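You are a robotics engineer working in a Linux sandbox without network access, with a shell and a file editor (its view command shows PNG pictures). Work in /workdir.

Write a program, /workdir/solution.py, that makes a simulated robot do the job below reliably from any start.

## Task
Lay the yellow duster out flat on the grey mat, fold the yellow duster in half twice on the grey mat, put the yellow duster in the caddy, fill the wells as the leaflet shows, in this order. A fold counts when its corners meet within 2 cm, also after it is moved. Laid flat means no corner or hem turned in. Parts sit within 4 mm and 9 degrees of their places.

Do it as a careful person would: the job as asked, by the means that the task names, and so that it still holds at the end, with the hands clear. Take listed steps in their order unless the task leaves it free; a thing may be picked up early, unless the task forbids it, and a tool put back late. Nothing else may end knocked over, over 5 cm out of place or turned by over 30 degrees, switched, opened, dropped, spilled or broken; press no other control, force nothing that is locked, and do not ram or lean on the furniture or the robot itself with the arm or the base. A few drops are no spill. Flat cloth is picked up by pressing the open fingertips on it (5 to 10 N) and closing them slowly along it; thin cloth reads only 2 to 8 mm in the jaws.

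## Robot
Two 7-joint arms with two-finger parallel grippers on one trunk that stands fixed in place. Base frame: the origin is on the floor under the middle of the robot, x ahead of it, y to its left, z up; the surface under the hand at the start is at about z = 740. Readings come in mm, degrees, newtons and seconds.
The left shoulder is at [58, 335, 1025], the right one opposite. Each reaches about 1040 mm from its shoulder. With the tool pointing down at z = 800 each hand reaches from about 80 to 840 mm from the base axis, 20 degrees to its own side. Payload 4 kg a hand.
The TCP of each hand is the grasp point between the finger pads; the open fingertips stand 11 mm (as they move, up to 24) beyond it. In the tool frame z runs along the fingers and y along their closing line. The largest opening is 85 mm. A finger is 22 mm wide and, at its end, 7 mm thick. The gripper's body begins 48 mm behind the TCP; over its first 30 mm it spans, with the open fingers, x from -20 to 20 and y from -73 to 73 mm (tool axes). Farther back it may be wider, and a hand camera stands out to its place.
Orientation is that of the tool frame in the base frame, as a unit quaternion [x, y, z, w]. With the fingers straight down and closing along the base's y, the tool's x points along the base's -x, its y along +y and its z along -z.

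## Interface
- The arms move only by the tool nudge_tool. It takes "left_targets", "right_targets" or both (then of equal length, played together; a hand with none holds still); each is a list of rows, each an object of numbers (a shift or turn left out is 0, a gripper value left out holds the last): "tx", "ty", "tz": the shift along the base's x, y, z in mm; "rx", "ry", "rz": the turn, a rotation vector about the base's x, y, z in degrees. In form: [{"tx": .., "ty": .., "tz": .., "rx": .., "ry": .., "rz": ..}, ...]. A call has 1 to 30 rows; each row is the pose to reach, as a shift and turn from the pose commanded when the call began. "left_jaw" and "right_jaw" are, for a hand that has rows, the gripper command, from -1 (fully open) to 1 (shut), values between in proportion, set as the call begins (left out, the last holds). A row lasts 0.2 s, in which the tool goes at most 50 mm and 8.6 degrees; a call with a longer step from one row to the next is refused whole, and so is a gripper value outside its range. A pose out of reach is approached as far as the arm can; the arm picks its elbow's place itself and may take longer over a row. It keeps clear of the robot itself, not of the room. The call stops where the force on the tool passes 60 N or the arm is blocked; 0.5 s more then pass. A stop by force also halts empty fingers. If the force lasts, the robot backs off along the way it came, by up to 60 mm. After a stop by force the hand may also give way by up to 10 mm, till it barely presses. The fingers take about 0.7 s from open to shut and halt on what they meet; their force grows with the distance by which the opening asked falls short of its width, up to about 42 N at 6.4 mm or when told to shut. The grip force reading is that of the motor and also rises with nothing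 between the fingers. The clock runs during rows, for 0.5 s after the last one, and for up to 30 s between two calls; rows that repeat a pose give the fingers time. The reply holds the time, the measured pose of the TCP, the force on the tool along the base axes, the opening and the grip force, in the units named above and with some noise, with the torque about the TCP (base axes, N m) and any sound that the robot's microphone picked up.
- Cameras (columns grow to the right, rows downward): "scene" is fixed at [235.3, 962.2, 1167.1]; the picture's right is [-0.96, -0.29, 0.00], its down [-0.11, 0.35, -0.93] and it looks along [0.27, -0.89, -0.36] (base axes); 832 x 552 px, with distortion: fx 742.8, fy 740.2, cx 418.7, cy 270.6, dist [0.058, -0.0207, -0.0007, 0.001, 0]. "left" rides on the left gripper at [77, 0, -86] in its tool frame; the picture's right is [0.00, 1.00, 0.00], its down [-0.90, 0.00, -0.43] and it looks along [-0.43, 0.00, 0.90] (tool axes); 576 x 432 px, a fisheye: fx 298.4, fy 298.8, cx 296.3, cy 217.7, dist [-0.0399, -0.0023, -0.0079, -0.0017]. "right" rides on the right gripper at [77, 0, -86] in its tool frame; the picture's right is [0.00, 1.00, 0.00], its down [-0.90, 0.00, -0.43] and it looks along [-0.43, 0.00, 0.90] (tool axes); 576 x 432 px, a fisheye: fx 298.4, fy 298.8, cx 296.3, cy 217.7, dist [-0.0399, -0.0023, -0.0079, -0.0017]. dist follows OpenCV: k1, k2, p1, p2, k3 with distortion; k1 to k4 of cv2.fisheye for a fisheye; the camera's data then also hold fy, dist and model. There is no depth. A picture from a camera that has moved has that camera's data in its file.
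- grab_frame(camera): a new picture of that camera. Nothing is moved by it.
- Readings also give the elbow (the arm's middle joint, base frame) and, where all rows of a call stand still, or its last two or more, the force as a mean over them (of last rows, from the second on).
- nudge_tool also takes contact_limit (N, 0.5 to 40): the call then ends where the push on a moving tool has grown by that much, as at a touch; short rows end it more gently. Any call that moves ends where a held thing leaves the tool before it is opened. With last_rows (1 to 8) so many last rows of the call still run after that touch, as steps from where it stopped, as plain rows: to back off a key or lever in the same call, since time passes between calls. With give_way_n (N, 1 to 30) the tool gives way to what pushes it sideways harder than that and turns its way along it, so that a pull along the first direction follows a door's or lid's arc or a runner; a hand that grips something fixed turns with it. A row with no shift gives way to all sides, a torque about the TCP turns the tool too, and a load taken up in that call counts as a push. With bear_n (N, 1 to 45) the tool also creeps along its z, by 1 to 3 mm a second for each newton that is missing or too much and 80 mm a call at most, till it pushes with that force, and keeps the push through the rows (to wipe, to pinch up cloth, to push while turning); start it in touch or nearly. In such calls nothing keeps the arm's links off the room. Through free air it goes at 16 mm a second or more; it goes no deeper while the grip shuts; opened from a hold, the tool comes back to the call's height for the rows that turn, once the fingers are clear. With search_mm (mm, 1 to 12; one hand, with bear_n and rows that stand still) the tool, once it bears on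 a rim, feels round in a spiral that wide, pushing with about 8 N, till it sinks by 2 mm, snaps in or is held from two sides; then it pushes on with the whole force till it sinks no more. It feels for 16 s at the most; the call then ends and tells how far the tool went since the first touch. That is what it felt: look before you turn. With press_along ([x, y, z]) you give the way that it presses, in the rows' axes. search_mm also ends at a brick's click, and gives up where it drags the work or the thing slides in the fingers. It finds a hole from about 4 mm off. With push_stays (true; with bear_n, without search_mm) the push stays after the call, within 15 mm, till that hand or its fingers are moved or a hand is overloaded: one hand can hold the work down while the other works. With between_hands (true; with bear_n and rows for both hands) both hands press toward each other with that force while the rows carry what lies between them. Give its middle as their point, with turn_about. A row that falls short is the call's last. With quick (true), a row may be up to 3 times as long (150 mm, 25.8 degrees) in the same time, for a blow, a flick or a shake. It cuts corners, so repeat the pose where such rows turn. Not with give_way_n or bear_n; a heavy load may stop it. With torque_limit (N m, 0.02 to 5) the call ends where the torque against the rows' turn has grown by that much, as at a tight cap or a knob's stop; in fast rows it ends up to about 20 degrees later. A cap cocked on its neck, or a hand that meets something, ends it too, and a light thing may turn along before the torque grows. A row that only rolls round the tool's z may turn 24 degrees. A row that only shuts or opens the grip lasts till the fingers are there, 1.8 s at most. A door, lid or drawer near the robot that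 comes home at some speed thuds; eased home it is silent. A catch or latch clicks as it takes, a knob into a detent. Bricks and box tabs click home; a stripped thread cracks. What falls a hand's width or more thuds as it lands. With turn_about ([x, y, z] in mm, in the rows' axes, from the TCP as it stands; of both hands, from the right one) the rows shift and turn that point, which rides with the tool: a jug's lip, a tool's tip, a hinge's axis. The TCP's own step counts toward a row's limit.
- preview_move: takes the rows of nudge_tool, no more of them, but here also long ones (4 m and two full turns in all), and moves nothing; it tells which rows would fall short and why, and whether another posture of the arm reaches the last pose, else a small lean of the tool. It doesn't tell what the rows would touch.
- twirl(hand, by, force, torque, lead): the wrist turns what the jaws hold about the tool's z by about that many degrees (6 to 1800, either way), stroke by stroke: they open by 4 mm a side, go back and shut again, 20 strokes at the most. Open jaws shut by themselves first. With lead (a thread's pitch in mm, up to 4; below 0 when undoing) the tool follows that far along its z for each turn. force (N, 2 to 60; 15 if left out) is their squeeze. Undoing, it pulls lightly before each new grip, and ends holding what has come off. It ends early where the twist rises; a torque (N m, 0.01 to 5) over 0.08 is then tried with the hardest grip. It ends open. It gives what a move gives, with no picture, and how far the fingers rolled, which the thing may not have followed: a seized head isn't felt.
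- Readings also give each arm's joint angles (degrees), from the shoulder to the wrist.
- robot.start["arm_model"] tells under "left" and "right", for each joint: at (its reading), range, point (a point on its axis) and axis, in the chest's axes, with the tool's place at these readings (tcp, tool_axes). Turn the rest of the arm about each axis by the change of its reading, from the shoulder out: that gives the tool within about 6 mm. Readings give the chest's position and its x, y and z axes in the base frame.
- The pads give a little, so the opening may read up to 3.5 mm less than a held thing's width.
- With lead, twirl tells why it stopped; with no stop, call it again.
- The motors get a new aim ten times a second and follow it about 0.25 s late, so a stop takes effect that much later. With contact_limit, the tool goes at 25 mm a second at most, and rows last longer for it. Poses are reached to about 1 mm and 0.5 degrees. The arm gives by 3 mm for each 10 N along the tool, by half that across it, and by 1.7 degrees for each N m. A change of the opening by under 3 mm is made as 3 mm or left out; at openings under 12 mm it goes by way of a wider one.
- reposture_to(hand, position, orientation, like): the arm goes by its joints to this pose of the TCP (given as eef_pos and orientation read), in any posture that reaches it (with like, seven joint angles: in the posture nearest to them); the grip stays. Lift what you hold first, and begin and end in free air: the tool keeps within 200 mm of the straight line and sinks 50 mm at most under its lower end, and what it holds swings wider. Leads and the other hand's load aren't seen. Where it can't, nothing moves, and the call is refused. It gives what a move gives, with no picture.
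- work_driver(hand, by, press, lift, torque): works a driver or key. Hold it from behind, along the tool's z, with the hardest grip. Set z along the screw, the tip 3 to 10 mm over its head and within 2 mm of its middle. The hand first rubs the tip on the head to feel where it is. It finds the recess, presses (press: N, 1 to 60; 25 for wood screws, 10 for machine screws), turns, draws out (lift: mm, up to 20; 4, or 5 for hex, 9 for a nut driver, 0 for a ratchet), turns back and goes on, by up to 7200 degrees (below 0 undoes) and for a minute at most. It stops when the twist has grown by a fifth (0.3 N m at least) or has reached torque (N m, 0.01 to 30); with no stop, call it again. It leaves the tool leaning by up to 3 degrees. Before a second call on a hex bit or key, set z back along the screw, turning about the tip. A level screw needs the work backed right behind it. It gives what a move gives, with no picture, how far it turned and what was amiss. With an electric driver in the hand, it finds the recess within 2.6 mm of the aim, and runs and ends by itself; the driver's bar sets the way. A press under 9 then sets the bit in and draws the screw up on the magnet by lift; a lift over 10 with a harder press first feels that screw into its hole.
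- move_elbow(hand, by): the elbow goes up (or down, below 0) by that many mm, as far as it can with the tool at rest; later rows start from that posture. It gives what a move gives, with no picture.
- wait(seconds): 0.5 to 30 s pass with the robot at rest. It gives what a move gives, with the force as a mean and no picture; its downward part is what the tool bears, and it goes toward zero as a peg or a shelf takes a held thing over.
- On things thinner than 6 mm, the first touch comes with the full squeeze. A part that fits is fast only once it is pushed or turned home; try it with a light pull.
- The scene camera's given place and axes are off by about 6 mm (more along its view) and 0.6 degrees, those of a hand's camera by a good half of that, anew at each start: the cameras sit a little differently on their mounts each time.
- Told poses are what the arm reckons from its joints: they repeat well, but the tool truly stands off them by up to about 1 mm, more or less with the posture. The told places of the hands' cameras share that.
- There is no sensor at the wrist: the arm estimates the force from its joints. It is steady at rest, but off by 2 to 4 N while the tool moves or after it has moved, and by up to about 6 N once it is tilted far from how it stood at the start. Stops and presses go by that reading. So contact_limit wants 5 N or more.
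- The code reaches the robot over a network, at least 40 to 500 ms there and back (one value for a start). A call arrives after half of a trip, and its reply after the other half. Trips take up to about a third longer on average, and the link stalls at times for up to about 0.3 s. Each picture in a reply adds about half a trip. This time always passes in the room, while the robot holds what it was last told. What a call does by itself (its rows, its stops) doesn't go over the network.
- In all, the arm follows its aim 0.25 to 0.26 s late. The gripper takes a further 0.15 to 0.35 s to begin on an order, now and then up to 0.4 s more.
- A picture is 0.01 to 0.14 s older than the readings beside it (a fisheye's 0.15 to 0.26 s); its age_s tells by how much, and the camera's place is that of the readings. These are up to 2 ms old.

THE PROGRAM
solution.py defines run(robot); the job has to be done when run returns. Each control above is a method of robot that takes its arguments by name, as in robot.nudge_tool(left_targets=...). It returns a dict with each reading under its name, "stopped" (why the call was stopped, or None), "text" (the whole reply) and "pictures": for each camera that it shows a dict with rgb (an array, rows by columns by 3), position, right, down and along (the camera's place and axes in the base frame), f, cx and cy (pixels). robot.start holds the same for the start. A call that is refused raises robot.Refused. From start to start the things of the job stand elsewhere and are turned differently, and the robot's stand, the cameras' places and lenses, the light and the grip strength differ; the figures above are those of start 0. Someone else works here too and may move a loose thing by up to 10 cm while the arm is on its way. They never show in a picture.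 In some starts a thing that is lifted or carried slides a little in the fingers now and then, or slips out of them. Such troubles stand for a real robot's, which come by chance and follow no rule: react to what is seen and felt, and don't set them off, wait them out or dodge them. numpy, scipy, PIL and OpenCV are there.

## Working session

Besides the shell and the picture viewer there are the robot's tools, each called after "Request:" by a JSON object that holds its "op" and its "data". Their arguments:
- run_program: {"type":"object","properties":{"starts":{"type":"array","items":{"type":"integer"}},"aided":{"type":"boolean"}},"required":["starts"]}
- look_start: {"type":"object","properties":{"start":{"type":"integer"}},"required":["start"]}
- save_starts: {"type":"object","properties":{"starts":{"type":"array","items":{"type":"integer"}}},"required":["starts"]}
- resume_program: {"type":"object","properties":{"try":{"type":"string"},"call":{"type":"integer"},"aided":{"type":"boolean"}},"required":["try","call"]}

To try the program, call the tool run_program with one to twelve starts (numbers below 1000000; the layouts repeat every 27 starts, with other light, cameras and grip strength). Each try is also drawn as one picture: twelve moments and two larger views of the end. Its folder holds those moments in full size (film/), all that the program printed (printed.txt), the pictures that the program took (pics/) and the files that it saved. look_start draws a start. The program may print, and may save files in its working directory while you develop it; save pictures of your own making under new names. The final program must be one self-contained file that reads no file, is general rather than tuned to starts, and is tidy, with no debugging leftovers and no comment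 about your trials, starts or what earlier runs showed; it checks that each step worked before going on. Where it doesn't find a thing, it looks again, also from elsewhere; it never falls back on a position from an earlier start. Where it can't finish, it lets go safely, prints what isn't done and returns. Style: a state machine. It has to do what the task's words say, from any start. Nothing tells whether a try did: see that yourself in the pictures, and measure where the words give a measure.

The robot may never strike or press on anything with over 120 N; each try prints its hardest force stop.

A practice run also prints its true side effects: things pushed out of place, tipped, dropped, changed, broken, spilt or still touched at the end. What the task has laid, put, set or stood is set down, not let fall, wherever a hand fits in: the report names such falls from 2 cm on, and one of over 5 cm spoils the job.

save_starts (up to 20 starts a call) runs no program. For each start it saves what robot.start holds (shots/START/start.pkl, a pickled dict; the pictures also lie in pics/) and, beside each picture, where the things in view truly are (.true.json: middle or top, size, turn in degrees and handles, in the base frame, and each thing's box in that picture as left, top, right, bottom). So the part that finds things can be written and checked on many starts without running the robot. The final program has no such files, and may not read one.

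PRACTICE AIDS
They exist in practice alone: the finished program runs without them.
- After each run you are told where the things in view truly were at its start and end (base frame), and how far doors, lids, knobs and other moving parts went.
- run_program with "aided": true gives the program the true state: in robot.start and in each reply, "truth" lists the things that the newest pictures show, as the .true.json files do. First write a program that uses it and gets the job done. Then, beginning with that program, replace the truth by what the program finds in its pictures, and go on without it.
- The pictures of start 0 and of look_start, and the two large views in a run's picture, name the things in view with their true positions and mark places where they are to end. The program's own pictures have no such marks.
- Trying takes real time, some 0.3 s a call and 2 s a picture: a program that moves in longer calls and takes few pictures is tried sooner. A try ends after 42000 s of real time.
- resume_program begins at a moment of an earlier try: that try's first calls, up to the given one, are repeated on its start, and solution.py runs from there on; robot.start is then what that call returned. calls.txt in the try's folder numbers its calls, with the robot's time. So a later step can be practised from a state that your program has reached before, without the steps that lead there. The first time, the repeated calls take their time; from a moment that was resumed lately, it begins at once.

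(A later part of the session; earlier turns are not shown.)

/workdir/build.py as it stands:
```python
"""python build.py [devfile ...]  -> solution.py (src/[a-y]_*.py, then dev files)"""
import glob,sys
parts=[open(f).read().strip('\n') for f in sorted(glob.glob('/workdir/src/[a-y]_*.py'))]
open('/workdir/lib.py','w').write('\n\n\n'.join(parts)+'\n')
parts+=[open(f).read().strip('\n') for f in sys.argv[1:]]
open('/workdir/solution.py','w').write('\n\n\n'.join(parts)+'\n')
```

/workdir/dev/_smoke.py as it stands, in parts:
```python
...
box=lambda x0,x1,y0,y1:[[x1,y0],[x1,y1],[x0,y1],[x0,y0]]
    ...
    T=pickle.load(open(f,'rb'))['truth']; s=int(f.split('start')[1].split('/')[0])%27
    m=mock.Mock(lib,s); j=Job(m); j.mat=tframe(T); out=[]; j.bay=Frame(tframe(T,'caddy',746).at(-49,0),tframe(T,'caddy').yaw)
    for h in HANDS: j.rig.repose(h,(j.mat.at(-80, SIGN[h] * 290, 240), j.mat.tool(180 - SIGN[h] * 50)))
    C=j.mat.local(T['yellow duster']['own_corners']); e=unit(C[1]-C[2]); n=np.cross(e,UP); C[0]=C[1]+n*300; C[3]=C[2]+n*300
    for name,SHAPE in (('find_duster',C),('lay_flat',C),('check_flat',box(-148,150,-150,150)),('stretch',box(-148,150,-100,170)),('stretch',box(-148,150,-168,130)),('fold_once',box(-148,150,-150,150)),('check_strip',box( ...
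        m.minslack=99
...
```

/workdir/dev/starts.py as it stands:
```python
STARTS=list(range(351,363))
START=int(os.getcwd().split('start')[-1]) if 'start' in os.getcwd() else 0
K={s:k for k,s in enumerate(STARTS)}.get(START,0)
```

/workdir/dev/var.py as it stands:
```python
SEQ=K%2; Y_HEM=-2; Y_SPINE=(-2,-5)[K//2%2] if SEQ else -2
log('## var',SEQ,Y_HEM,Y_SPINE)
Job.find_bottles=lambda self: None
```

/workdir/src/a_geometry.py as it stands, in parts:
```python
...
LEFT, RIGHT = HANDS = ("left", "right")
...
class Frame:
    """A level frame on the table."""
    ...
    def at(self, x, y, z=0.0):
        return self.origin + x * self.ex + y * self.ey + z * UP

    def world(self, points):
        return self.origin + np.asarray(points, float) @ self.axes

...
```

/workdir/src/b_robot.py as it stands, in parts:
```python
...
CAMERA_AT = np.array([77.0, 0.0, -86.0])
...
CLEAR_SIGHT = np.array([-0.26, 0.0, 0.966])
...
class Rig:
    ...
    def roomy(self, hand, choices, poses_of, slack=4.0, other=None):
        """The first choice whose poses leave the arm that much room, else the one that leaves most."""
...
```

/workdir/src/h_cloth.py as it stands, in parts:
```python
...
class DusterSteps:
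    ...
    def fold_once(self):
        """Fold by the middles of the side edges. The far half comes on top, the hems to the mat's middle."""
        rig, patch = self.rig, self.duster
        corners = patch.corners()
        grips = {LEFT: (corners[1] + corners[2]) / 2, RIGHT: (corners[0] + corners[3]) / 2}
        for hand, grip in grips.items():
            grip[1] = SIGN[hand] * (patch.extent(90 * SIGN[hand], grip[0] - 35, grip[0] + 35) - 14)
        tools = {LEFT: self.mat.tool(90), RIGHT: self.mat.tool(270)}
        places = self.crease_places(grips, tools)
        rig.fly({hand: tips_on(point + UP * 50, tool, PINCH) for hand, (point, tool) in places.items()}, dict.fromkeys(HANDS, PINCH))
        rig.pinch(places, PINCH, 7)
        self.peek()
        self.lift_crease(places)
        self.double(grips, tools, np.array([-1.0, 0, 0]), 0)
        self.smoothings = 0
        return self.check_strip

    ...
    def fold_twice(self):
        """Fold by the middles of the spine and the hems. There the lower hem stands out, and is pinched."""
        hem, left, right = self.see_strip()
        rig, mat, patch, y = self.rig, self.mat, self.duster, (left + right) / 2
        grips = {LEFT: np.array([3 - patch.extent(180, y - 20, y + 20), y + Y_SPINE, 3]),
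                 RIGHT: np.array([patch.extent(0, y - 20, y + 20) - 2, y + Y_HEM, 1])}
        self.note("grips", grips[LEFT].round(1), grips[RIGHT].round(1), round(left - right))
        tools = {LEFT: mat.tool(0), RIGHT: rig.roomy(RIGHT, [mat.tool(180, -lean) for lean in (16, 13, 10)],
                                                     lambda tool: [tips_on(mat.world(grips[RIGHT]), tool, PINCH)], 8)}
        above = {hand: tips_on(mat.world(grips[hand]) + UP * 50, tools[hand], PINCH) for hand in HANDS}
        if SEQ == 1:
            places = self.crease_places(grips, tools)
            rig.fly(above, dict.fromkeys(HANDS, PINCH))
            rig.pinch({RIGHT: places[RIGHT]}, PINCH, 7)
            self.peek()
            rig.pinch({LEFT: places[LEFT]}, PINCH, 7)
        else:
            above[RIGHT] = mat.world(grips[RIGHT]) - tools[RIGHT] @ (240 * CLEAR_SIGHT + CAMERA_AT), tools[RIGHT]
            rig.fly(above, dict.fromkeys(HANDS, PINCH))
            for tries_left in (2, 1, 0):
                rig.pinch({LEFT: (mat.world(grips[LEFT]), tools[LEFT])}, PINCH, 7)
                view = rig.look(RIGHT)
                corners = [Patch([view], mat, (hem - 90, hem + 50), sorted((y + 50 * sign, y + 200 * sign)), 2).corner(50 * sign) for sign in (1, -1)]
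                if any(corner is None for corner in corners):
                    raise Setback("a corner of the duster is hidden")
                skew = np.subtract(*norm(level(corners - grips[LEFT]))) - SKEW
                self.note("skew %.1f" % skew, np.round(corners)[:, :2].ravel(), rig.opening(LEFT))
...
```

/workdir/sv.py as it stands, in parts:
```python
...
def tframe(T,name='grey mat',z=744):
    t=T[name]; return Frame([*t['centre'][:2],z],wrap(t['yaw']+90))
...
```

```bash
cd /workdir && python - <<'E'
s=open('dev/_smoke.py').read()
s=s.replace("j.bay=Frame(tframe(T,'caddy',746).at(-49,0),tframe(T,'caddy').yaw)","j.caddy=tframe(T,'caddy',770); j.see_caddy=lambda:None; lib.SEQ=s%2")
open('dev/_smoke.py','w').write(s)
E
time python -c "exec(open('dev/_smoke.py').read())" | cut -c1-260
```

```text
1 fold_twice:-2 ('left', [292.0, 53.0, 820.0], [41.0, 25.0, 0.0, 130.0, -37.0, 20.0, 177.0])
3 fold_twice:-4 ('left', [335.0, 46.0, 811.0], [37.0, 30.0, 0.0, 124.0, -37.0, 21.0, 179.0])
4 fold_twice:-18 ('right', [652.0, -38.0, 890.0], [24.0, 76.0, -0.0, 2.0, -6.0, 114.0, -26.0]) check_packet:-7 ('right', [637.0, 31.0, 880.0], [25.0, 72.0, -0.0, 13.0, -16.0, 101.0, -26.0])
7 fold_twice:-4 ('left', [329.0, 46.0, 811.0], [37.0, 29.0, -0.0, 125.0, -38.0, 21.0, 179.0])
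8 fold_twice:-15 ('right', [641.0, -8.0, 891.0], [27.0, 74.0, -0.0, 5.0, -5.0, 109.0, -29.0])
13 fold_twice:-4 ('left', [438.0, 38.0, 781.0], [30.0, 40.0, -0.0, 107.0, -29.0, 29.0, 179.0])
14 fold_twice:-18 ('right', [638.0, 10.0, 794.0], [26.0, 84.0, -0.0, 2.0, -12.0, 106.0, -24.0]) check_packet:-18 ('right', [631.0, -14.0, 890.0], [36.0, 80.0, 0.0, 2.0, 16.0, 125.0, -25.0])
15 fold_twice:-5 ('left', [276.0, 40.0, 811.0], [45.0, 26.0, 0.0, 132.0, -46.0, 15.0, 180.0])
16 check_flat:-2 ('right', [674.0, 124.0, 880.0], [41.0, 70.0, -0.0, 18.0, 10.0, 82.0, -43.0])
20 fold_twice:-4 ('left', [388.0, 66.0, 811.0], [30.0, 32.0, -0.0, 118.0, -32.0, 26.0, -179.0])
21 check_flat:-1 ('right', [723.0, 25.0, 880.0], [31.0, 69.0, -0.0, 19.0, 5.0, 83.0, -30.0])
22 check_flat:-3 ('right', [722.0, 33.0, 880.0], [31.0, 70.0, 0.0, 17.0, 5.0, 84.0, -27.0])
23 fold_twice:-5 ('left', [288.0, 47.0, 811.0], [42.0, 27.0, 0.0, 131.0, -46.0, 16.0, -180.0])
real	0m19.471s
user	0m19.251s
sys	0m0.280s
```

```bash
cd /workdir && python - <<'E'
p='src/h_cloth.py'; s=open(p).read()
s=s.replace("np.array([-1.0, 0, 0]), 0)","np.array([-1.0, 0, 0]), np.clip(self.mat.origin[0] - 580, 0, 24))")
s=s.replace("for lean in (16, 13, 10)]","for lean in (16, 13, 10, 7)]")
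s=s.replace('''            above[RIGHT] = mat.world(grips[RIGHT]) - tools[RIGHT] @ (240 * CLEAR_SIGHT + CAMERA_AT), tools[RIGHT]
''','''            above[RIGHT] = rig.roomy(RIGHT, [(mat.world(grips[RIGHT]) - tool @ (220 * CLEAR_SIGHT + CAMERA_AT), tool)
                                             for tool in (tools[RIGHT], mat.tool(180, -6), mat.tool(180))], lambda pose: [pose])
''')
open(p,'w').write(s)
s=open('dev/_smoke.py').read()
s=s.replace("box(-150,0,-150,150)","box(-150-H,-H,-150,150)").replace("    for name,SHAPE","    H=np.clip(j.mat.origin[0]-580,0,24)\n    for name,SHAPE")
open('dev/_smoke.py','w').write(s)
E
python build.py dev/log.py dev/starts.py dev/var.py; python -c "exec(open('dev/_smoke.py').read())" | cut -c1-260 | grep right
```

```text
16 check_flat:-2 ('right', [674.0, 124.0, 880.0], [41.0, 70.0, -0.0, 18.0, 10.0, 82.0, -43.0])
21 check_flat:-1 ('right', [723.0, 25.0, 880.0], [31.0, 69.0, -0.0, 19.0, 5.0, 83.0, -30.0])
22 check_flat:-3 ('right', [722.0, 33.0, 880.0], [31.0, 70.0, 0.0, 17.0, 5.0, 84.0, -27.0])
```

Request:
{"op": "run_program", "data": {"starts": [351,352,353,354,355,356,357,358,359,360,361,362], "aided": true}}

```text
start 351: the program ran to its end; ended at 335 s after 211 calls; force stops 0; side effects: none; picture: runs/088_start351/film.png
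truly, at the start (base frame, mm): yellow duster middle [739.0, -464.0, 741.0], its own corners [[927.0, -582.0, 741.0], [858.0, -287.0, 742.0], [562.0, -350.0, 744.0], [630.0, -644.0, 738.0]], 100% lying open; grey mat top [545.0, -169.0, 744.0], turned -91.0 degrees; caddy top [466.0, 158.0, 746.0], turned -89.0 degrees; caddy middle [515.0, 159.0, 755.0], turned -89.0 degrees; silver paint bottle middle [384.0, 324.0, 783.0], turned 54.0 degrees; gold paint bottle middle [563.0, 388.0, 783.0], turned -92.0 degrees; black paint bottle middle [565.0, 322.0, 783.0], turned 179.0 degrees; white glue bottle middle [426.0, 380.0, 792.0], turned -155.0 degrees; red paint dauber middle [505.0, 299.0, 776.0], turned -138.0 degrees; blue paint dauber middle [513.0, 457.0, 751.0], turned 176.0 degrees; green paint dauber middle [411.0, 445.0, 770.0], turned -172.0 degrees; orange paint dauber middle [483.0, 378.0, 776.0], turned -108.0 degrees; grey mat middle [545.0, -169.0, 742.0], turned -91.0 degrees; bottle board middle [523.0, 361.0, 743.0], turned -93.0 degrees; caddy leaflet middle [871.0, 126.0, 873.0], turned -99.0 degrees
truly, at the end (base frame, mm): yellow duster middle [467.0, 161.0, 751.0], its own corners [[542.0, 94.0, 753.0], [540.0, 104.0, 747.0], [550.0, 94.0, 749.0], [536.0, 92.0, 752.0]], 27% lying open; grey mat top [545.0, -169.0, 744.0], turned -91.0 degrees; caddy top [466.0, 158.0, 746.0], turned -89.0 degrees; caddy middle [515.0, 159.0, 755.0], turned -89.0 degrees; silver paint bottle middle [384.0, 324.0, 783.0], turned 54.0 degrees; gold paint bottle middle [563.0, 388.0, 783.0], turned -92.0 degrees; black paint bottle middle [565.0, 322.0, 783.0], turned 179.0 degrees; white glue bottle middle [426.0, 380.0, 792.0], turned -155.0 degrees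; red paint dauber middle [505.0, 299.0, 776.0], turned -138.0 degrees; blue paint dauber middle [513.0, 457.0, 751.0], turned 176.0 degrees; green paint dauber middle [411.0, 445.0, 770.0], turned -172.0 degrees; orange paint dauber middle [483.0, 378.0, 776.0], turned -108.0 degrees; bottle board middle [523.0, 361.0, 743.0], turned -93.0 degrees; grey mat middle [545.0, -169.0, 742.0], turned -91.0 degrees; caddy leaflet middle [871.0, 126.0, 873.0], turned -99.0 degrees

start 352: the program ran to its end; ended at 322 s after 184 calls; force stops 0; side effects: none; picture: runs/088_start352/film.png
truly, at the start (base frame, mm): yellow duster middle [610.0, -315.0, 741.0], its own corners [[811.0, -407.0, 741.0], [704.0, -124.0, 742.0], [419.0, -227.0, 741.0], [527.0, -496.0, 724.0]], 100% lying open; grey mat top [445.0, -8.0, 744.0], turned -94.0 degrees; caddy top [381.0, 320.0, 746.0], turned -90.0 degrees; caddy middle [430.0, 320.0, 755.0], turned -90.0 degrees; silver paint bottle middle [367.0, 637.0, 755.0], turned 178.0 degrees; gold paint bottle middle [548.0, 549.0, 783.0], turned -95.0 degrees; black paint bottle middle [460.0, 585.0, 783.0], turned 9.0 degrees; white glue bottle middle [543.0, 485.0, 792.0], turned -95.0 degrees; red paint dauber middle [366.0, 445.0, 766.0], turned -9.0 degrees; blue paint dauber middle [396.0, 503.0, 776.0], turned 39.0 degrees; green paint dauber middle [268.0, 599.0, 751.0], turned 86.0 degrees; orange paint dauber middle [386.0, 561.0, 776.0], turned -119.0 degrees; bottle board middle [441.0, 526.0, 743.0], turned -95.0 degrees; grey mat middle [445.0, -8.0, 742.0], turned -94.0 degrees; caddy leaflet middle [762.0, 304.0, 873.0], turned -89.0 degrees
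truly, at the end (base frame, mm): yellow duster middle [381.0, 326.0, 751.0], its own corners [[437.0, 252.0, 753.0], [447.0, 255.0, 747.0], [450.0, 245.0, 749.0], [436.0, 245.0, 753.0]], 26% lying open; grey mat top [445.0, -8.0, 744.0], turned -94.0 degrees; caddy top [381.0, 320.0, 746.0], turned -90.0 degrees; caddy middle [430.0, 320.0, 755.0], turned -90.0 degrees; silver paint bottle middle [367.0, 637.0, 755.0], turned 178.0 degrees; gold paint bottle middle [548.0, 549.0, 783.0], turned -95.0 degrees; black paint bottle middle [460.0, 585.0, 783.0], turned 9.0 degrees; white glue bottle middle [543.0, 485.0, 792.0], turned -95.0 degrees; red paint dauber middle [366.0, 445.0, 766.0], turned -9.0 degrees; blue paint dauber middle [396.0, 503.0, 776.0], turned 39.0 degrees; green paint dauber middle [268.0, 599.0, 751.0], turned 86.0 degrees; orange paint dauber middle [386.0, 561.0, 776.0], turned -119.0 degrees; bottle board middle [441.0, 526.0, 743.0], turned -95.0 degrees; grey mat middle [445.0, -8.0, 742.0], turned -94.0 degrees; caddy leaflet middle [762.0, 304.0, 873.0], turned -89.0 degrees

start 353: the program ran to its end; ended at 399 s after 201 calls; force stops 0; side effects: none; picture: runs/088_start353/film.png
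truly, at the start (base frame, mm): yellow duster middle [649.0, -411.0, 741.0], its own corners [[855.0, -490.0, 741.0], [731.0, -215.0, 745.0], [453.0, -335.0, 741.0], [577.0, -594.0, 723.0]], 100% lying open; grey mat top [545.0, -109.0, 744.0], turned -89.0 degrees; caddy top [459.0, 209.0, 746.0], turned -90.0 degrees; caddy middle [508.0, 209.0, 755.0], turned -90.0 degrees; silver paint bottle middle [592.0, 531.0, 755.0], turned -2.0 degrees; gold paint bottle middle [659.0, 533.0, 755.0], turned -1.0 degrees; black paint bottle middle [522.0, 456.0, 783.0], turned 90.0 degrees; white glue bottle middle [667.0, 365.0, 792.0], turned -117.0 degrees; red paint dauber middle [717.0, 472.0, 751.0], turned -79.0 degrees; blue paint dauber middle [469.0, 439.0, 776.0], turned 22.0 degrees; green paint dauber middle [434.0, 388.0, 776.0], turned -89.0 degrees; orange paint dauber middle [363.0, 394.0, 751.0], turned -85.0 degrees; grey mat middle [545.0, -109.0, 742.0], turned -89.0 degrees; bottle board middle [538.0, 422.0, 743.0], turned -89.0 degrees
truly, at the end (base frame, mm): yellow duster middle [453.0, 218.0, 751.0], its own corners [[511.0, 152.0, 752.0], [532.0, 160.0, 747.0], [541.0, 146.0, 750.0], [510.0, 144.0, 754.0]], 29% lying open; grey mat top [545.0, -109.0, 744.0], turned -89.0 degrees; caddy top [459.0, 209.0, 746.0], turned -90.0 degrees; caddy middle [508.0, 209.0, 755.0], turned -90.0 degrees; silver paint bottle middle [592.0, 531.0, 755.0], turned -2.0 degrees; gold paint bottle middle [659.0, 533.0, 755.0], turned -1.0 degrees; black paint bottle middle [522.0, 456.0, 783.0], turned 90.0 degrees; white glue bottle middle [667.0, 365.0, 792.0], turned -117.0 degrees; red paint dauber middle [717.0, 472.0, 751.0], turned -79.0 degrees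; blue paint dauber middle [469.0, 439.0, 776.0], turned 22.0 degrees; green paint dauber middle [434.0, 388.0, 776.0], turned -89.0 degrees; orange paint dauber middle [363.0, 394.0, 751.0], turned -85.0 degrees; bottle board middle [538.0, 422.0, 743.0], turned -89.0 degrees; grey mat middle [545.0, -109.0, 742.0], turned -89.0 degrees; caddy leaflet middle [854.0, 225.0, 873.0], turned -89.0 degrees

start 354: the program ran to its end; ended at 347 s after 190 calls; force stops 0; side effects: none; picture: runs/088_start354/film.png
truly, at the start (base frame, mm): yellow duster middle [668.0, -355.0, 741.0], its own corners [[882.0, -410.0, 741.0], [727.0, -151.0, 742.0], [464.0, -300.0, 741.0], [616.0, -549.0, 727.0]], 100% lying open; grey mat top [488.0, -52.0, 744.0], turned -92.0 degrees; caddy top [438.0, 261.0, 746.0], turned -87.0 degrees; caddy middle [487.0, 264.0, 755.0], turned -87.0 degrees; silver paint bottle middle [381.0, 506.0, 783.0], turned -108.0 degrees; gold paint bottle middle [594.0, 572.0, 755.0], turned 179.0 degrees; black paint bottle middle [663.0, 438.0, 755.0], turned 93.0 degrees; white glue bottle middle [572.0, 455.0, 792.0], turned -84.0 degrees; red paint dauber middle [291.0, 506.0, 751.0], turned -89.0 degrees; blue paint dauber middle [506.0, 497.0, 776.0], turned -174.0 degrees; green paint dauber middle [305.0, 419.0, 751.0], turned 90.0 degrees; orange paint dauber middle [529.0, 586.0, 751.0], turned 178.0 degrees; grey mat middle [488.0, -52.0, 742.0], turned -92.0 degrees; bottle board middle [480.0, 470.0, 743.0], turned -90.0 degrees
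truly, at the end (base frame, mm): yellow duster middle [430.0, 270.0, 750.0], its own corners [[490.0, 199.0, 752.0], [492.0, 185.0, 747.0], [499.0, 183.0, 752.0], [484.0, 198.0, 752.0]], 28% lying open; grey mat top [488.0, -52.0, 744.0], turned -92.0 degrees; caddy top [438.0, 261.0, 746.0], turned -87.0 degrees; caddy middle [487.0, 264.0, 755.0], turned -87.0 degrees; silver paint bottle middle [381.0, 506.0, 783.0], turned -108.0 degrees; gold paint bottle middle [594.0, 572.0, 755.0], turned 179.0 degrees; black paint bottle middle [663.0, 438.0, 755.0], turned 93.0 degrees; white glue bottle middle [572.0, 455.0, 792.0], turned -84.0 degrees; red paint dauber middle [291.0, 506.0, 751.0], turned -89.0 degrees; blue paint dauber middle [506.0, 497.0, 776.0], turned -174.0 degrees; green paint dauber middle [305.0, 419.0, 751.0], turned 90.0 degrees; orange paint dauber middle [529.0, 586.0, 751.0], turned 178.0 degrees; bottle board middle [480.0, 470.0, 743.0], turned -90.0 degrees; grey mat middle [488.0, -52.0, 742.0], turned -92.0 degrees; caddy leaflet middle [822.0, 271.0, 873.0], turned -100.0 degrees

start 355: the program ran to its end; ended at 375 s after 207 calls; force stops 0; side effects: none; picture: runs/088_start355/film.png
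truly, at the start (base frame, mm): yellow duster middle [841.0, -373.0, 740.0], its own corners [[994.0, -534.0, 741.0], [1001.0, -232.0, 742.0], [698.0, -219.0, 741.0], [690.0, -521.0, 741.0]], 100% lying open; grey mat top [635.0, -36.0, 744.0], turned -90.0 degrees; caddy top [581.0, 270.0, 746.0], turned -90.0 degrees; caddy middle [630.0, 270.0, 755.0], turned -90.0 degrees; silver paint bottle middle [824.0, 424.0, 755.0], turned 91.0 degrees; gold paint bottle middle [724.0, 511.0, 783.0], turned 76.0 degrees; black paint bottle middle [653.0, 533.0, 783.0], turned -126.0 degrees; white glue bottle middle [486.0, 496.0, 792.0], turned 146.0 degrees; red paint dauber middle [534.0, 386.0, 770.0], turned 103.0 degrees; blue paint dauber middle [526.0, 446.0, 776.0], turned 13.0 degrees; green paint dauber middle [452.0, 444.0, 751.0], turned -96.0 degrees; orange paint dauber middle [694.0, 386.0, 770.0], turned 22.0 degrees; bottle board middle [630.0, 470.0, 743.0], turned -90.0 degrees; grey mat middle [635.0, -36.0, 742.0], turned -90.0 degrees
truly, at the end (base frame, mm): yellow duster middle [577.0, 271.0, 751.0], its own corners [[649.0, 204.0, 749.0], [647.0, 212.0, 747.0], [645.0, 181.0, 750.0], [628.0, 183.0, 749.0]], 28% lying open; grey mat top [635.0, -36.0, 744.0], turned -90.0 degrees; caddy top [581.0, 270.0, 746.0], turned -90.0 degrees; caddy middle [630.0, 270.0, 755.0], turned -90.0 degrees; silver paint bottle middle [824.0, 424.0, 755.0], turned 91.0 degrees; gold paint bottle middle [724.0, 511.0, 783.0], turned 76.0 degrees; black paint bottle middle [653.0, 533.0, 783.0], turned -126.0 degrees; white glue bottle middle [486.0, 496.0, 792.0], turned 146.0 degrees; red paint dauber middle [534.0, 386.0, 770.0], turned 103.0 degrees;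 blue paint dauber middle [526.0, 446.0, 776.0], turned 13.0 degrees; green paint dauber middle [452.0, 444.0, 751.0], turned -96.0 degrees; orange paint dauber middle [694.0, 386.0, 770.0], turned 22.0 degrees; bottle board middle [630.0, 470.0, 743.0], turned -90.0 degrees; grey mat middle [635.0, -36.0, 742.0], turned -90.0 degrees; caddy leaflet middle [950.0, 232.0, 873.0], turned -93.0 degrees

start 356: the program ran to its end; ended at 341 s after 191 calls; force stops 0; side effects: none; picture: runs/088_start356/film.png
truly, at the start (base frame, mm): yellow duster middle [663.0, -317.0, 741.0], its own corners [[849.0, -437.0, 741.0], [784.0, -142.0, 742.0], [486.0, -201.0, 741.0], [551.0, -496.0, 737.0]], 100% lying open; grey mat top [533.0, -8.0, 744.0], turned -90.0 degrees; caddy top [499.0, 313.0, 746.0], turned -87.0 degrees; caddy middle [548.0, 316.0, 755.0], turned -87.0 degrees; silver paint bottle middle [499.0, 631.0, 755.0], turned -2.0 degrees; gold paint bottle middle [613.0, 535.0, 783.0], turned -123.0 degrees; black paint bottle middle [568.0, 466.0, 783.0], turned 18.0 degrees; white glue bottle middle [656.0, 466.0, 792.0], turned 77.0 degrees; red paint dauber middle [564.0, 521.0, 776.0], turned 51.0 degrees; blue paint dauber middle [422.0, 580.0, 776.0], turned 170.0 degrees; green paint dauber middle [491.0, 473.0, 776.0], turned 153.0 degrees; orange paint dauber middle [350.0, 482.0, 751.0], turned -84.0 degrees; bottle board middle [530.0, 520.0, 743.0], turned -90.0 degrees; grey mat middle [533.0, -8.0, 742.0], turned -90.0 degrees; caddy leaflet middle [830.0, 340.0, 873.0], turned -90.0 degrees
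truly, at the end (base frame, mm): yellow duster middle [495.0, 316.0, 751.0], its own corners [[565.0, 249.0, 752.0], [575.0, 257.0, 747.0], [578.0, 245.0, 750.0], [562.0, 243.0, 751.0]], 28% lying open; grey mat top [533.0, -8.0, 744.0], turned -90.0 degrees; caddy top [499.0, 313.0, 746.0], turned -87.0 degrees; caddy middle [548.0, 316.0, 755.0], turned -87.0 degrees; silver paint bottle middle [499.0, 631.0, 755.0], turned -2.0 degrees; gold paint bottle middle [613.0, 535.0, 783.0], turned -123.0 degrees; black paint bottle middle [568.0, 466.0, 783.0], turned 18.0 degrees; white glue bottle middle [656.0, 466.0, 792.0], turned 77.0 degrees; red paint dauber middle [564.0, 521.0, 776.0], turned 51.0 degrees; blue paint dauber middle [422.0, 580.0, 776.0], turned 170.0 degrees; green paint dauber middle [491.0, 473.0, 776.0], turned 153.0 degrees; orange paint dauber middle [350.0, 482.0, 751.0], turned -84.0 degrees; bottle board middle [530.0, 520.0, 743.0], turned -90.0 degrees; caddy leaflet middle [830.0, 340.0, 873.0], turned -90.0 degrees; grey mat middle [533.0, -8.0, 742.0], turned -90.0 degrees

start 357: the program ran to its end; ended at 393 s after 228 calls; force stops 0; side effects: none; picture: runs/088_start357/film.png
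truly, at the start (base frame, mm): yellow duster middle [724.0, -471.0, 740.0], its own corners [[910.0, -591.0, 741.0], [846.0, -295.0, 742.0], [548.0, -355.0, 741.0], [613.0, -649.0, 736.0]], 100% lying open; grey mat top [541.0, -152.0, 744.0], turned -86.0 degrees; caddy top [467.0, 170.0, 746.0], turned -92.0 degrees; caddy middle [516.0, 169.0, 755.0], turned -92.0 degrees; silver paint bottle middle [371.0, 411.0, 755.0], turned -93.0 degrees; gold paint bottle middle [651.0, 418.0, 783.0], turned -175.0 degrees; black paint bottle middle [549.0, 432.0, 783.0], turned -51.0 degrees; white glue bottle middle [650.0, 322.0, 792.0], turned 84.0 degrees; red paint dauber middle [376.0, 324.0, 751.0], turned -91.0 degrees; blue paint dauber middle [602.0, 330.0, 776.0], turned 96.0 degrees; green paint dauber middle [472.0, 345.0, 776.0], turned 34.0 degrees; orange paint dauber middle [459.0, 411.0, 776.0], turned 13.0 degrees; bottle board middle [560.0, 376.0, 743.0], turned -93.0 degrees; grey mat middle [541.0, -152.0, 742.0], turned -86.0 degrees; caddy leaflet middle [874.0, 186.0, 873.0], turned -94.0 degrees
truly, at the end (base frame, mm): yellow duster middle [476.0, 182.0, 750.0], its own corners [[542.0, 109.0, 751.0], [558.0, 119.0, 747.0], [552.0, 105.0, 749.0], [525.0, 108.0, 750.0]], 28% lying open; grey mat top [541.0, -152.0, 744.0], turned -86.0 degrees; caddy top [467.0, 170.0, 746.0], turned -92.0 degrees; caddy middle [516.0, 169.0, 755.0], turned -92.0 degrees; silver paint bottle middle [371.0, 411.0, 755.0], turned -93.0 degrees; gold paint bottle middle [651.0, 418.0, 783.0], turned -175.0 degrees; black paint bottle middle [549.0, 432.0, 783.0], turned -51.0 degrees; white glue bottle middle [650.0, 322.0, 792.0], turned 84.0 degrees;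 red paint dauber middle [376.0, 324.0, 751.0], turned -91.0 degrees; blue paint dauber middle [602.0, 330.0, 776.0], turned 96.0 degrees; green paint dauber middle [472.0, 345.0, 776.0], turned 34.0 degrees; orange paint dauber middle [459.0, 411.0, 776.0], turned 13.0 degrees; bottle board middle [560.0, 376.0, 743.0], turned -93.0 degrees; grey mat middle [541.0, -152.0, 742.0], turned -86.0 degrees; caddy leaflet middle [874.0, 186.0, 873.0], turned -94.0 degrees

start 358: the program ran to its end; ended at 341 s after 179 calls; force stops 0; side effects: none; picture: runs/088_start358/film.png
truly, at the start (base frame, mm): yellow duster middle [687.0, -351.0, 741.0], its own corners [[878.0, -463.0, 741.0], [801.0, -171.0, 742.0], [506.0, -242.0, 741.0], [583.0, -535.0, 740.0]], 100% lying open; grey mat top [482.0, -50.0, 744.0], turned -92.0 degrees; caddy top [436.0, 276.0, 746.0], turned -91.0 degrees; caddy middle [485.0, 275.0, 755.0], turned -91.0 degrees; silver paint bottle middle [515.0, 438.0, 783.0], turned -90.0 degrees; gold paint bottle middle [584.0, 473.0, 783.0], turned -134.0 degrees; black paint bottle middle [481.0, 582.0, 755.0], turned -178.0 degrees; white glue bottle middle [464.0, 429.0, 792.0], turned 159.0 degrees; red paint dauber middle [337.0, 417.0, 776.0], turned -123.0 degrees; blue paint dauber middle [340.0, 508.0, 776.0], turned 118.0 degrees; green paint dauber middle [662.0, 419.0, 751.0], turned 90.0 degrees; orange paint dauber middle [402.0, 527.0, 776.0], turned 140.0 degrees; grey mat middle [482.0, -50.0, 742.0], turned -92.0 degrees; bottle board middle [480.0, 470.0, 743.0], turned -90.0 degrees; caddy leaflet middle [795.0, 301.0, 873.0], turned -88.0 degrees
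truly, at the end (base frame, mm): yellow duster middle [406.0, -53.0, 750.0], its own corners [[454.0, -127.0, 748.0], [483.0, -118.0, 745.0], [479.0, -134.0, 748.0], [464.0, -132.0, 746.0]], 27% lying open; grey mat top [483.0, -50.0, 744.0], turned -92.0 degrees; caddy top [436.0, 276.0, 746.0], turned -91.0 degrees; caddy middle [485.0, 275.0, 755.0], turned -91.0 degrees; silver paint bottle middle [515.0, 438.0, 783.0], turned -90.0 degrees; gold paint bottle middle [584.0, 473.0, 783.0], turned -134.0 degrees; black paint bottle middle [481.0, 582.0, 755.0], turned -178.0 degrees; white glue bottle middle [464.0, 429.0, 792.0], turned 159.0 degrees; red paint dauber middle [337.0, 417.0, 776.0], turned -123.0 degrees; blue paint dauber middle [340.0, 508.0, 776.0], turned 118.0 degrees; green paint dauber middle [662.0, 419.0, 751.0], turned 90.0 degrees; orange paint dauber middle [402.0, 527.0, 776.0], turned 140.0 degrees; grey mat middle [483.0, -50.0, 742.0], turned -92.0 degrees; bottle board middle [480.0, 470.0, 743.0], turned -90.0 degrees
stow: the left hand does not hold the duster

start 359: the program ran to its end; ended at 410 s after 215 calls; force stops 0; side effects: none; picture: runs/088_start359/film.png
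truly, at the start (base frame, mm): yellow duster middle [806.0, -322.0, 741.0], its own corners [[1006.0, -413.0, 741.0], [899.0, -130.0, 742.0], [618.0, -243.0, 741.0], [726.0, -499.0, 765.0]], 100% lying open; grey mat top [632.0, -6.0, 744.0], turned -91.0 degrees; caddy top [561.0, 310.0, 746.0], turned -87.0 degrees; caddy middle [610.0, 313.0, 755.0], turned -87.0 degrees; silver paint bottle middle [665.0, 536.0, 783.0], turned -173.0 degrees; gold paint bottle middle [767.0, 496.0, 783.0], turned -158.0 degrees; black paint bottle middle [643.0, 587.0, 783.0], turned 135.0 degrees; white glue bottle middle [618.0, 492.0, 792.0], turned -92.0 degrees; red paint dauber middle [442.0, 541.0, 751.0], turned 89.0 degrees; blue paint dauber middle [574.0, 434.0, 751.0], turned -114.0 degrees; green paint dauber middle [720.0, 442.0, 766.0], turned -137.0 degrees; orange paint dauber middle [553.0, 528.0, 776.0], turned -152.0 degrees; grey mat middle [632.0, -6.0, 742.0], turned -91.0 degrees; bottle board middle [623.0, 524.0, 743.0], turned -87.0 degrees
truly, at the end (base frame, mm): yellow duster middle [554.0, 320.0, 750.0], its own corners [[619.0, 248.0, 751.0], [608.0, 257.0, 746.0], [640.0, 251.0, 749.0], [638.0, 251.0, 750.0]], 29% lying open; grey mat top [633.0, -6.0, 744.0], turned -91.0 degrees; caddy top [561.0, 310.0, 746.0], turned -87.0 degrees; caddy middle [610.0, 313.0, 755.0], turned -87.0 degrees; silver paint bottle middle [665.0, 536.0, 783.0], turned -173.0 degrees; gold paint bottle middle [767.0, 496.0, 783.0], turned -158.0 degrees; black paint bottle middle [643.0, 587.0, 783.0], turned 135.0 degrees; white glue bottle middle [618.0, 492.0, 792.0], turned -92.0 degrees; red paint dauber middle [442.0, 541.0, 751.0], turned 89.0 degrees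; blue paint dauber middle [574.0, 434.0, 751.0], turned -114.0 degrees; green paint dauber middle [720.0, 442.0, 766.0], turned -137.0 degrees; orange paint dauber middle [553.0, 528.0, 776.0], turned -152.0 degrees; bottle board middle [623.0, 524.0, 743.0], turned -87.0 degrees; grey mat middle [633.0, -6.0, 742.0], turned -91.0 degrees; caddy leaflet middle [973.0, 221.0, 873.0], turned -102.0 degrees

start 360: the program ran to its end; ended at 308 s after 188 calls; force stops 0; side effects: none; picture: runs/088_start360/film.png
truly, at the start (base frame, mm): yellow duster middle [714.0, -508.0, 741.0], its own corners [[901.0, -626.0, 741.0], [831.0, -332.0, 742.0], [535.0, -398.0, 741.0], [627.0, -639.0, 768.0]], 100% lying open; grey mat top [588.0, -142.0, 744.0], turned -90.0 degrees; caddy top [539.0, 159.0, 746.0], turned -90.0 degrees; caddy middle [588.0, 159.0, 755.0], turned -90.0 degrees; silver paint bottle middle [627.0, 378.0, 783.0], turned 75.0 degrees; gold paint bottle middle [518.0, 357.0, 783.0], turned -142.0 degrees; black paint bottle middle [614.0, 430.0, 783.0], turned 176.0 degrees; white glue bottle middle [695.0, 343.0, 792.0], turned 29.0 degrees; red paint dauber middle [422.0, 399.0, 751.0], turned 85.0 degrees; blue paint dauber middle [469.0, 442.0, 776.0], turned 94.0 degrees; green paint dauber middle [737.0, 434.0, 770.0], turned 46.0 degrees; orange paint dauber middle [625.0, 327.0, 776.0], turned -13.0 degrees; bottle board middle [598.0, 376.0, 743.0], turned -99.0 degrees; grey mat middle [588.0, -142.0, 742.0], turned -90.0 degrees
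truly, at the end (base frame, mm): yellow duster middle [538.0, 164.0, 752.0], its own corners [[605.0, 96.0, 752.0], [609.0, 106.0, 747.0], [625.0, 102.0, 748.0], [606.0, 94.0, 751.0]], 26% lying open; grey mat top [588.0, -142.0, 744.0], turned -90.0 degrees; caddy top [539.0, 159.0, 746.0], turned -90.0 degrees; caddy middle [588.0, 159.0, 755.0], turned -90.0 degrees; silver paint bottle middle [627.0, 378.0, 783.0], turned 75.0 degrees; gold paint bottle middle [518.0, 357.0, 783.0], turned -142.0 degrees; black paint bottle middle [614.0, 430.0, 783.0], turned 176.0 degrees; white glue bottle middle [695.0, 343.0, 792.0], turned 29.0 degrees; red paint dauber middle [422.0, 399.0, 751.0], turned 85.0 degrees; blue paint dauber middle [469.0, 442.0, 776.0], turned 94.0 degrees; green paint dauber middle [737.0, 434.0, 770.0], turned 46.0 degrees; orange paint dauber middle [625.0, 327.0, 776.0], turned -13.0 degrees; bottle board middle [598.0, 376.0, 743.0], turned -99.0 degrees; grey mat middle [588.0, -142.0, 742.0], turned -90.0 degrees; caddy leaflet middle [903.0, 185.0, 873.0], turned -90.0 degrees

start 361: the program ran to its end; ended at 367 s after 226 calls; force stops 0; side effects: none; picture: runs/088_start361/film.png
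truly, at the start (base frame, mm): yellow duster middle [681.0, -390.0, 741.0], its own corners [[900.0, -426.0, 741.0], [719.0, -183.0, 742.0], [473.0, -359.0, 741.0], [657.0, -496.0, 749.0]], 100% lying open; grey mat top [497.0, -66.0, 744.0], turned -87.0 degrees; caddy top [411.0, 263.0, 746.0], turned -96.0 degrees; caddy middle [460.0, 258.0, 755.0], turned -96.0 degrees; silver paint bottle middle [453.0, 573.0, 755.0], turned -3.0 degrees; gold paint bottle middle [533.0, 435.0, 783.0], turned -100.0 degrees; black paint bottle middle [560.0, 504.0, 783.0], turned -108.0 degrees; white glue bottle middle [701.0, 447.0, 757.0], turned -94.0 degrees; red paint dauber middle [385.0, 460.0, 776.0], turned -145.0 degrees; blue paint dauber middle [322.0, 512.0, 770.0], turned -168.0 degrees; green paint dauber middle [361.0, 417.0, 776.0], turned -72.0 degrees; orange paint dauber middle [383.0, 521.0, 776.0], turned 82.0 degrees; grey mat middle [497.0, -66.0, 742.0], turned -87.0 degrees; bottle board middle [480.0, 470.0, 743.0], turned -90.0 degrees
truly, at the end (base frame, mm): yellow duster middle [413.0, 275.0, 751.0], its own corners [[485.0, 200.0, 749.0], [473.0, 207.0, 747.0], [479.0, 198.0, 749.0], [465.0, 188.0, 755.0]], 26% lying open; grey mat top [497.0, -66.0, 744.0], turned -87.0 degrees; caddy top [411.0, 263.0, 746.0], turned -96.0 degrees; caddy middle [460.0, 258.0, 755.0], turned -96.0 degrees; silver paint bottle middle [453.0, 573.0, 755.0], turned -3.0 degrees; gold paint bottle middle [533.0, 435.0, 783.0], turned -100.0 degrees; black paint bottle middle [560.0, 504.0, 783.0], turned -108.0 degrees; white glue bottle middle [701.0, 447.0, 757.0], turned -94.0 degrees; red paint dauber middle [385.0, 460.0, 776.0], turned -145.0 degrees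; blue paint dauber middle [322.0, 512.0, 770.0], turned -168.0 degrees; green paint dauber middle [361.0, 417.0, 776.0], turned -72.0 degrees; orange paint dauber middle [383.0, 521.0, 776.0], turned 82.0 degrees; bottle board middle [480.0, 470.0, 743.0], turned -90.0 degrees; grey mat middle [497.0, -66.0, 742.0], turned -87.0 degrees; caddy leaflet middle [819.0, 188.0, 873.0], turned -84.0 degrees

start 362: the program ran to its end; ended at 326 s after 195 calls; force stops 0; side effects: none; picture: runs/088_start362/film.png
truly, at the start (base frame, mm): yellow duster middle [735.0, -456.0, 741.0], its own corners [[940.0, -536.0, 741.0], [815.0, -261.0, 742.0], [538.0, -385.0, 741.0], [680.0, -540.0, 749.0]], 98% lying open; grey mat top [595.0, -100.0, 744.0], turned -86.0 degrees; caddy top [531.0, 220.0, 746.0], turned -90.0 degrees; caddy middle [580.0, 220.0, 755.0], turned -90.0 degrees; silver paint bottle middle [399.0, 395.0, 755.0], turned -94.0 degrees; gold paint bottle middle [690.0, 477.0, 783.0], turned -159.0 degrees; black paint bottle middle [715.0, 368.0, 783.0], turned -123.0 degrees; white glue bottle middle [648.0, 558.0, 757.0], turned -7.0 degrees; red paint dauber middle [423.0, 445.0, 770.0], turned -60.0 degrees; blue paint dauber middle [628.0, 443.0, 776.0], turned 170.0 degrees; green paint dauber middle [520.0, 338.0, 769.0], turned 103.0 degrees; orange paint dauber middle [580.0, 337.0, 770.0], turned 56.0 degrees; grey mat middle [595.0, -100.0, 742.0], turned -86.0 degrees; bottle board middle [595.0, 422.0, 743.0], turned -93.0 degrees
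truly, at the end (base frame, mm): yellow duster middle [535.0, 224.0, 751.0], its own corners [[600.0, 151.0, 750.0], [606.0, 162.0, 747.0], [619.0, 152.0, 750.0], [592.0, 147.0, 749.0]], 28% lying open; grey mat top [595.0, -100.0, 744.0], turned -86.0 degrees; caddy top [531.0, 220.0, 746.0], turned -90.0 degrees; caddy middle [580.0, 220.0, 755.0], turned -90.0 degrees; silver paint bottle middle [399.0, 395.0, 755.0], turned -94.0 degrees; gold paint bottle middle [690.0, 477.0, 783.0], turned -159.0 degrees; black paint bottle middle [715.0, 368.0, 783.0], turned -123.0 degrees; white glue bottle middle [648.0, 558.0, 757.0], turned -7.0 degrees; red paint dauber middle [423.0, 445.0, 770.0], turned -60.0 degrees; blue paint dauber middle [628.0, 443.0, 776.0], turned 170.0 degrees; green paint dauber middle [512.0, 339.0, 769.0], turned 115.0 degrees; orange paint dauber middle [580.0, 337.0, 770.0], turned 56.0 degrees; bottle board middle [595.0, 422.0, 743.0], turned -93.0 degrees; grey mat middle [595.0, -100.0, 742.0], turned -86.0 degrees; caddy leaflet middle [908.0, 171.0, 873.0], turned -87.0 degrees
```

```bash
cd /workdir; ls; ls src dev; wc -l src/*; ls -d */ | head -30; ls runs 2>/dev/null | tail -15
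```

```text
__pycache__
bl.sh
build.py
crop.py
dev
devlib.py
lg.sh
lib.py
mont.py
pics
pics.py
pr.sh
runs
shots
solution.py
src
st.sh
start0
sv.py
tr.sh
tr2.sh
truth.py
v
dev:
_b.py
_bt.py
_c.py
_f2.py
_leaf.py
_rim.py
_smoke.py
_strip.py
_t_b.py
_t_p.py
_v.py
bot.py
bottles.pkl
calib.pkl
flat.py
h_cloth_082.py.txt
h_cloth_scoop.py.txt
lay.py
log.py
mats.pkl
mock.py
resume.py
src_087
starts.py
survey.py
t1.py
var.py

src:
a_geometry.py
b_robot.py
c_mat.py
d_duster.py
e_fit.py
e_things.py
f_caddy.py
g_bottles.py
h_cloth.py
i_plan.py
j_fill.py
y_job.py
   99 src/a_geometry.py
  339 src/b_robot.py
  127 src/c_mat.py
   68 src/d_duster.py
   86 src/e_fit.py
   46 src/e_things.py
   74 src/f_caddy.py
   87 src/g_bottles.py
  428 src/h_cloth.py
  125 src/i_plan.py
  197 src/j_fill.py
   48 src/y_job.py
 1724 total
__pycache__/
dev/
pics/
runs/
shots/
src/
start0/
v/
087_start343
087_start348
087_start350
088_start351
088_start352
088_start353
088_start354
088_start355
088_start356
088_start357
088_start358
088_start359
088_start360
088_start361
088_start362
```

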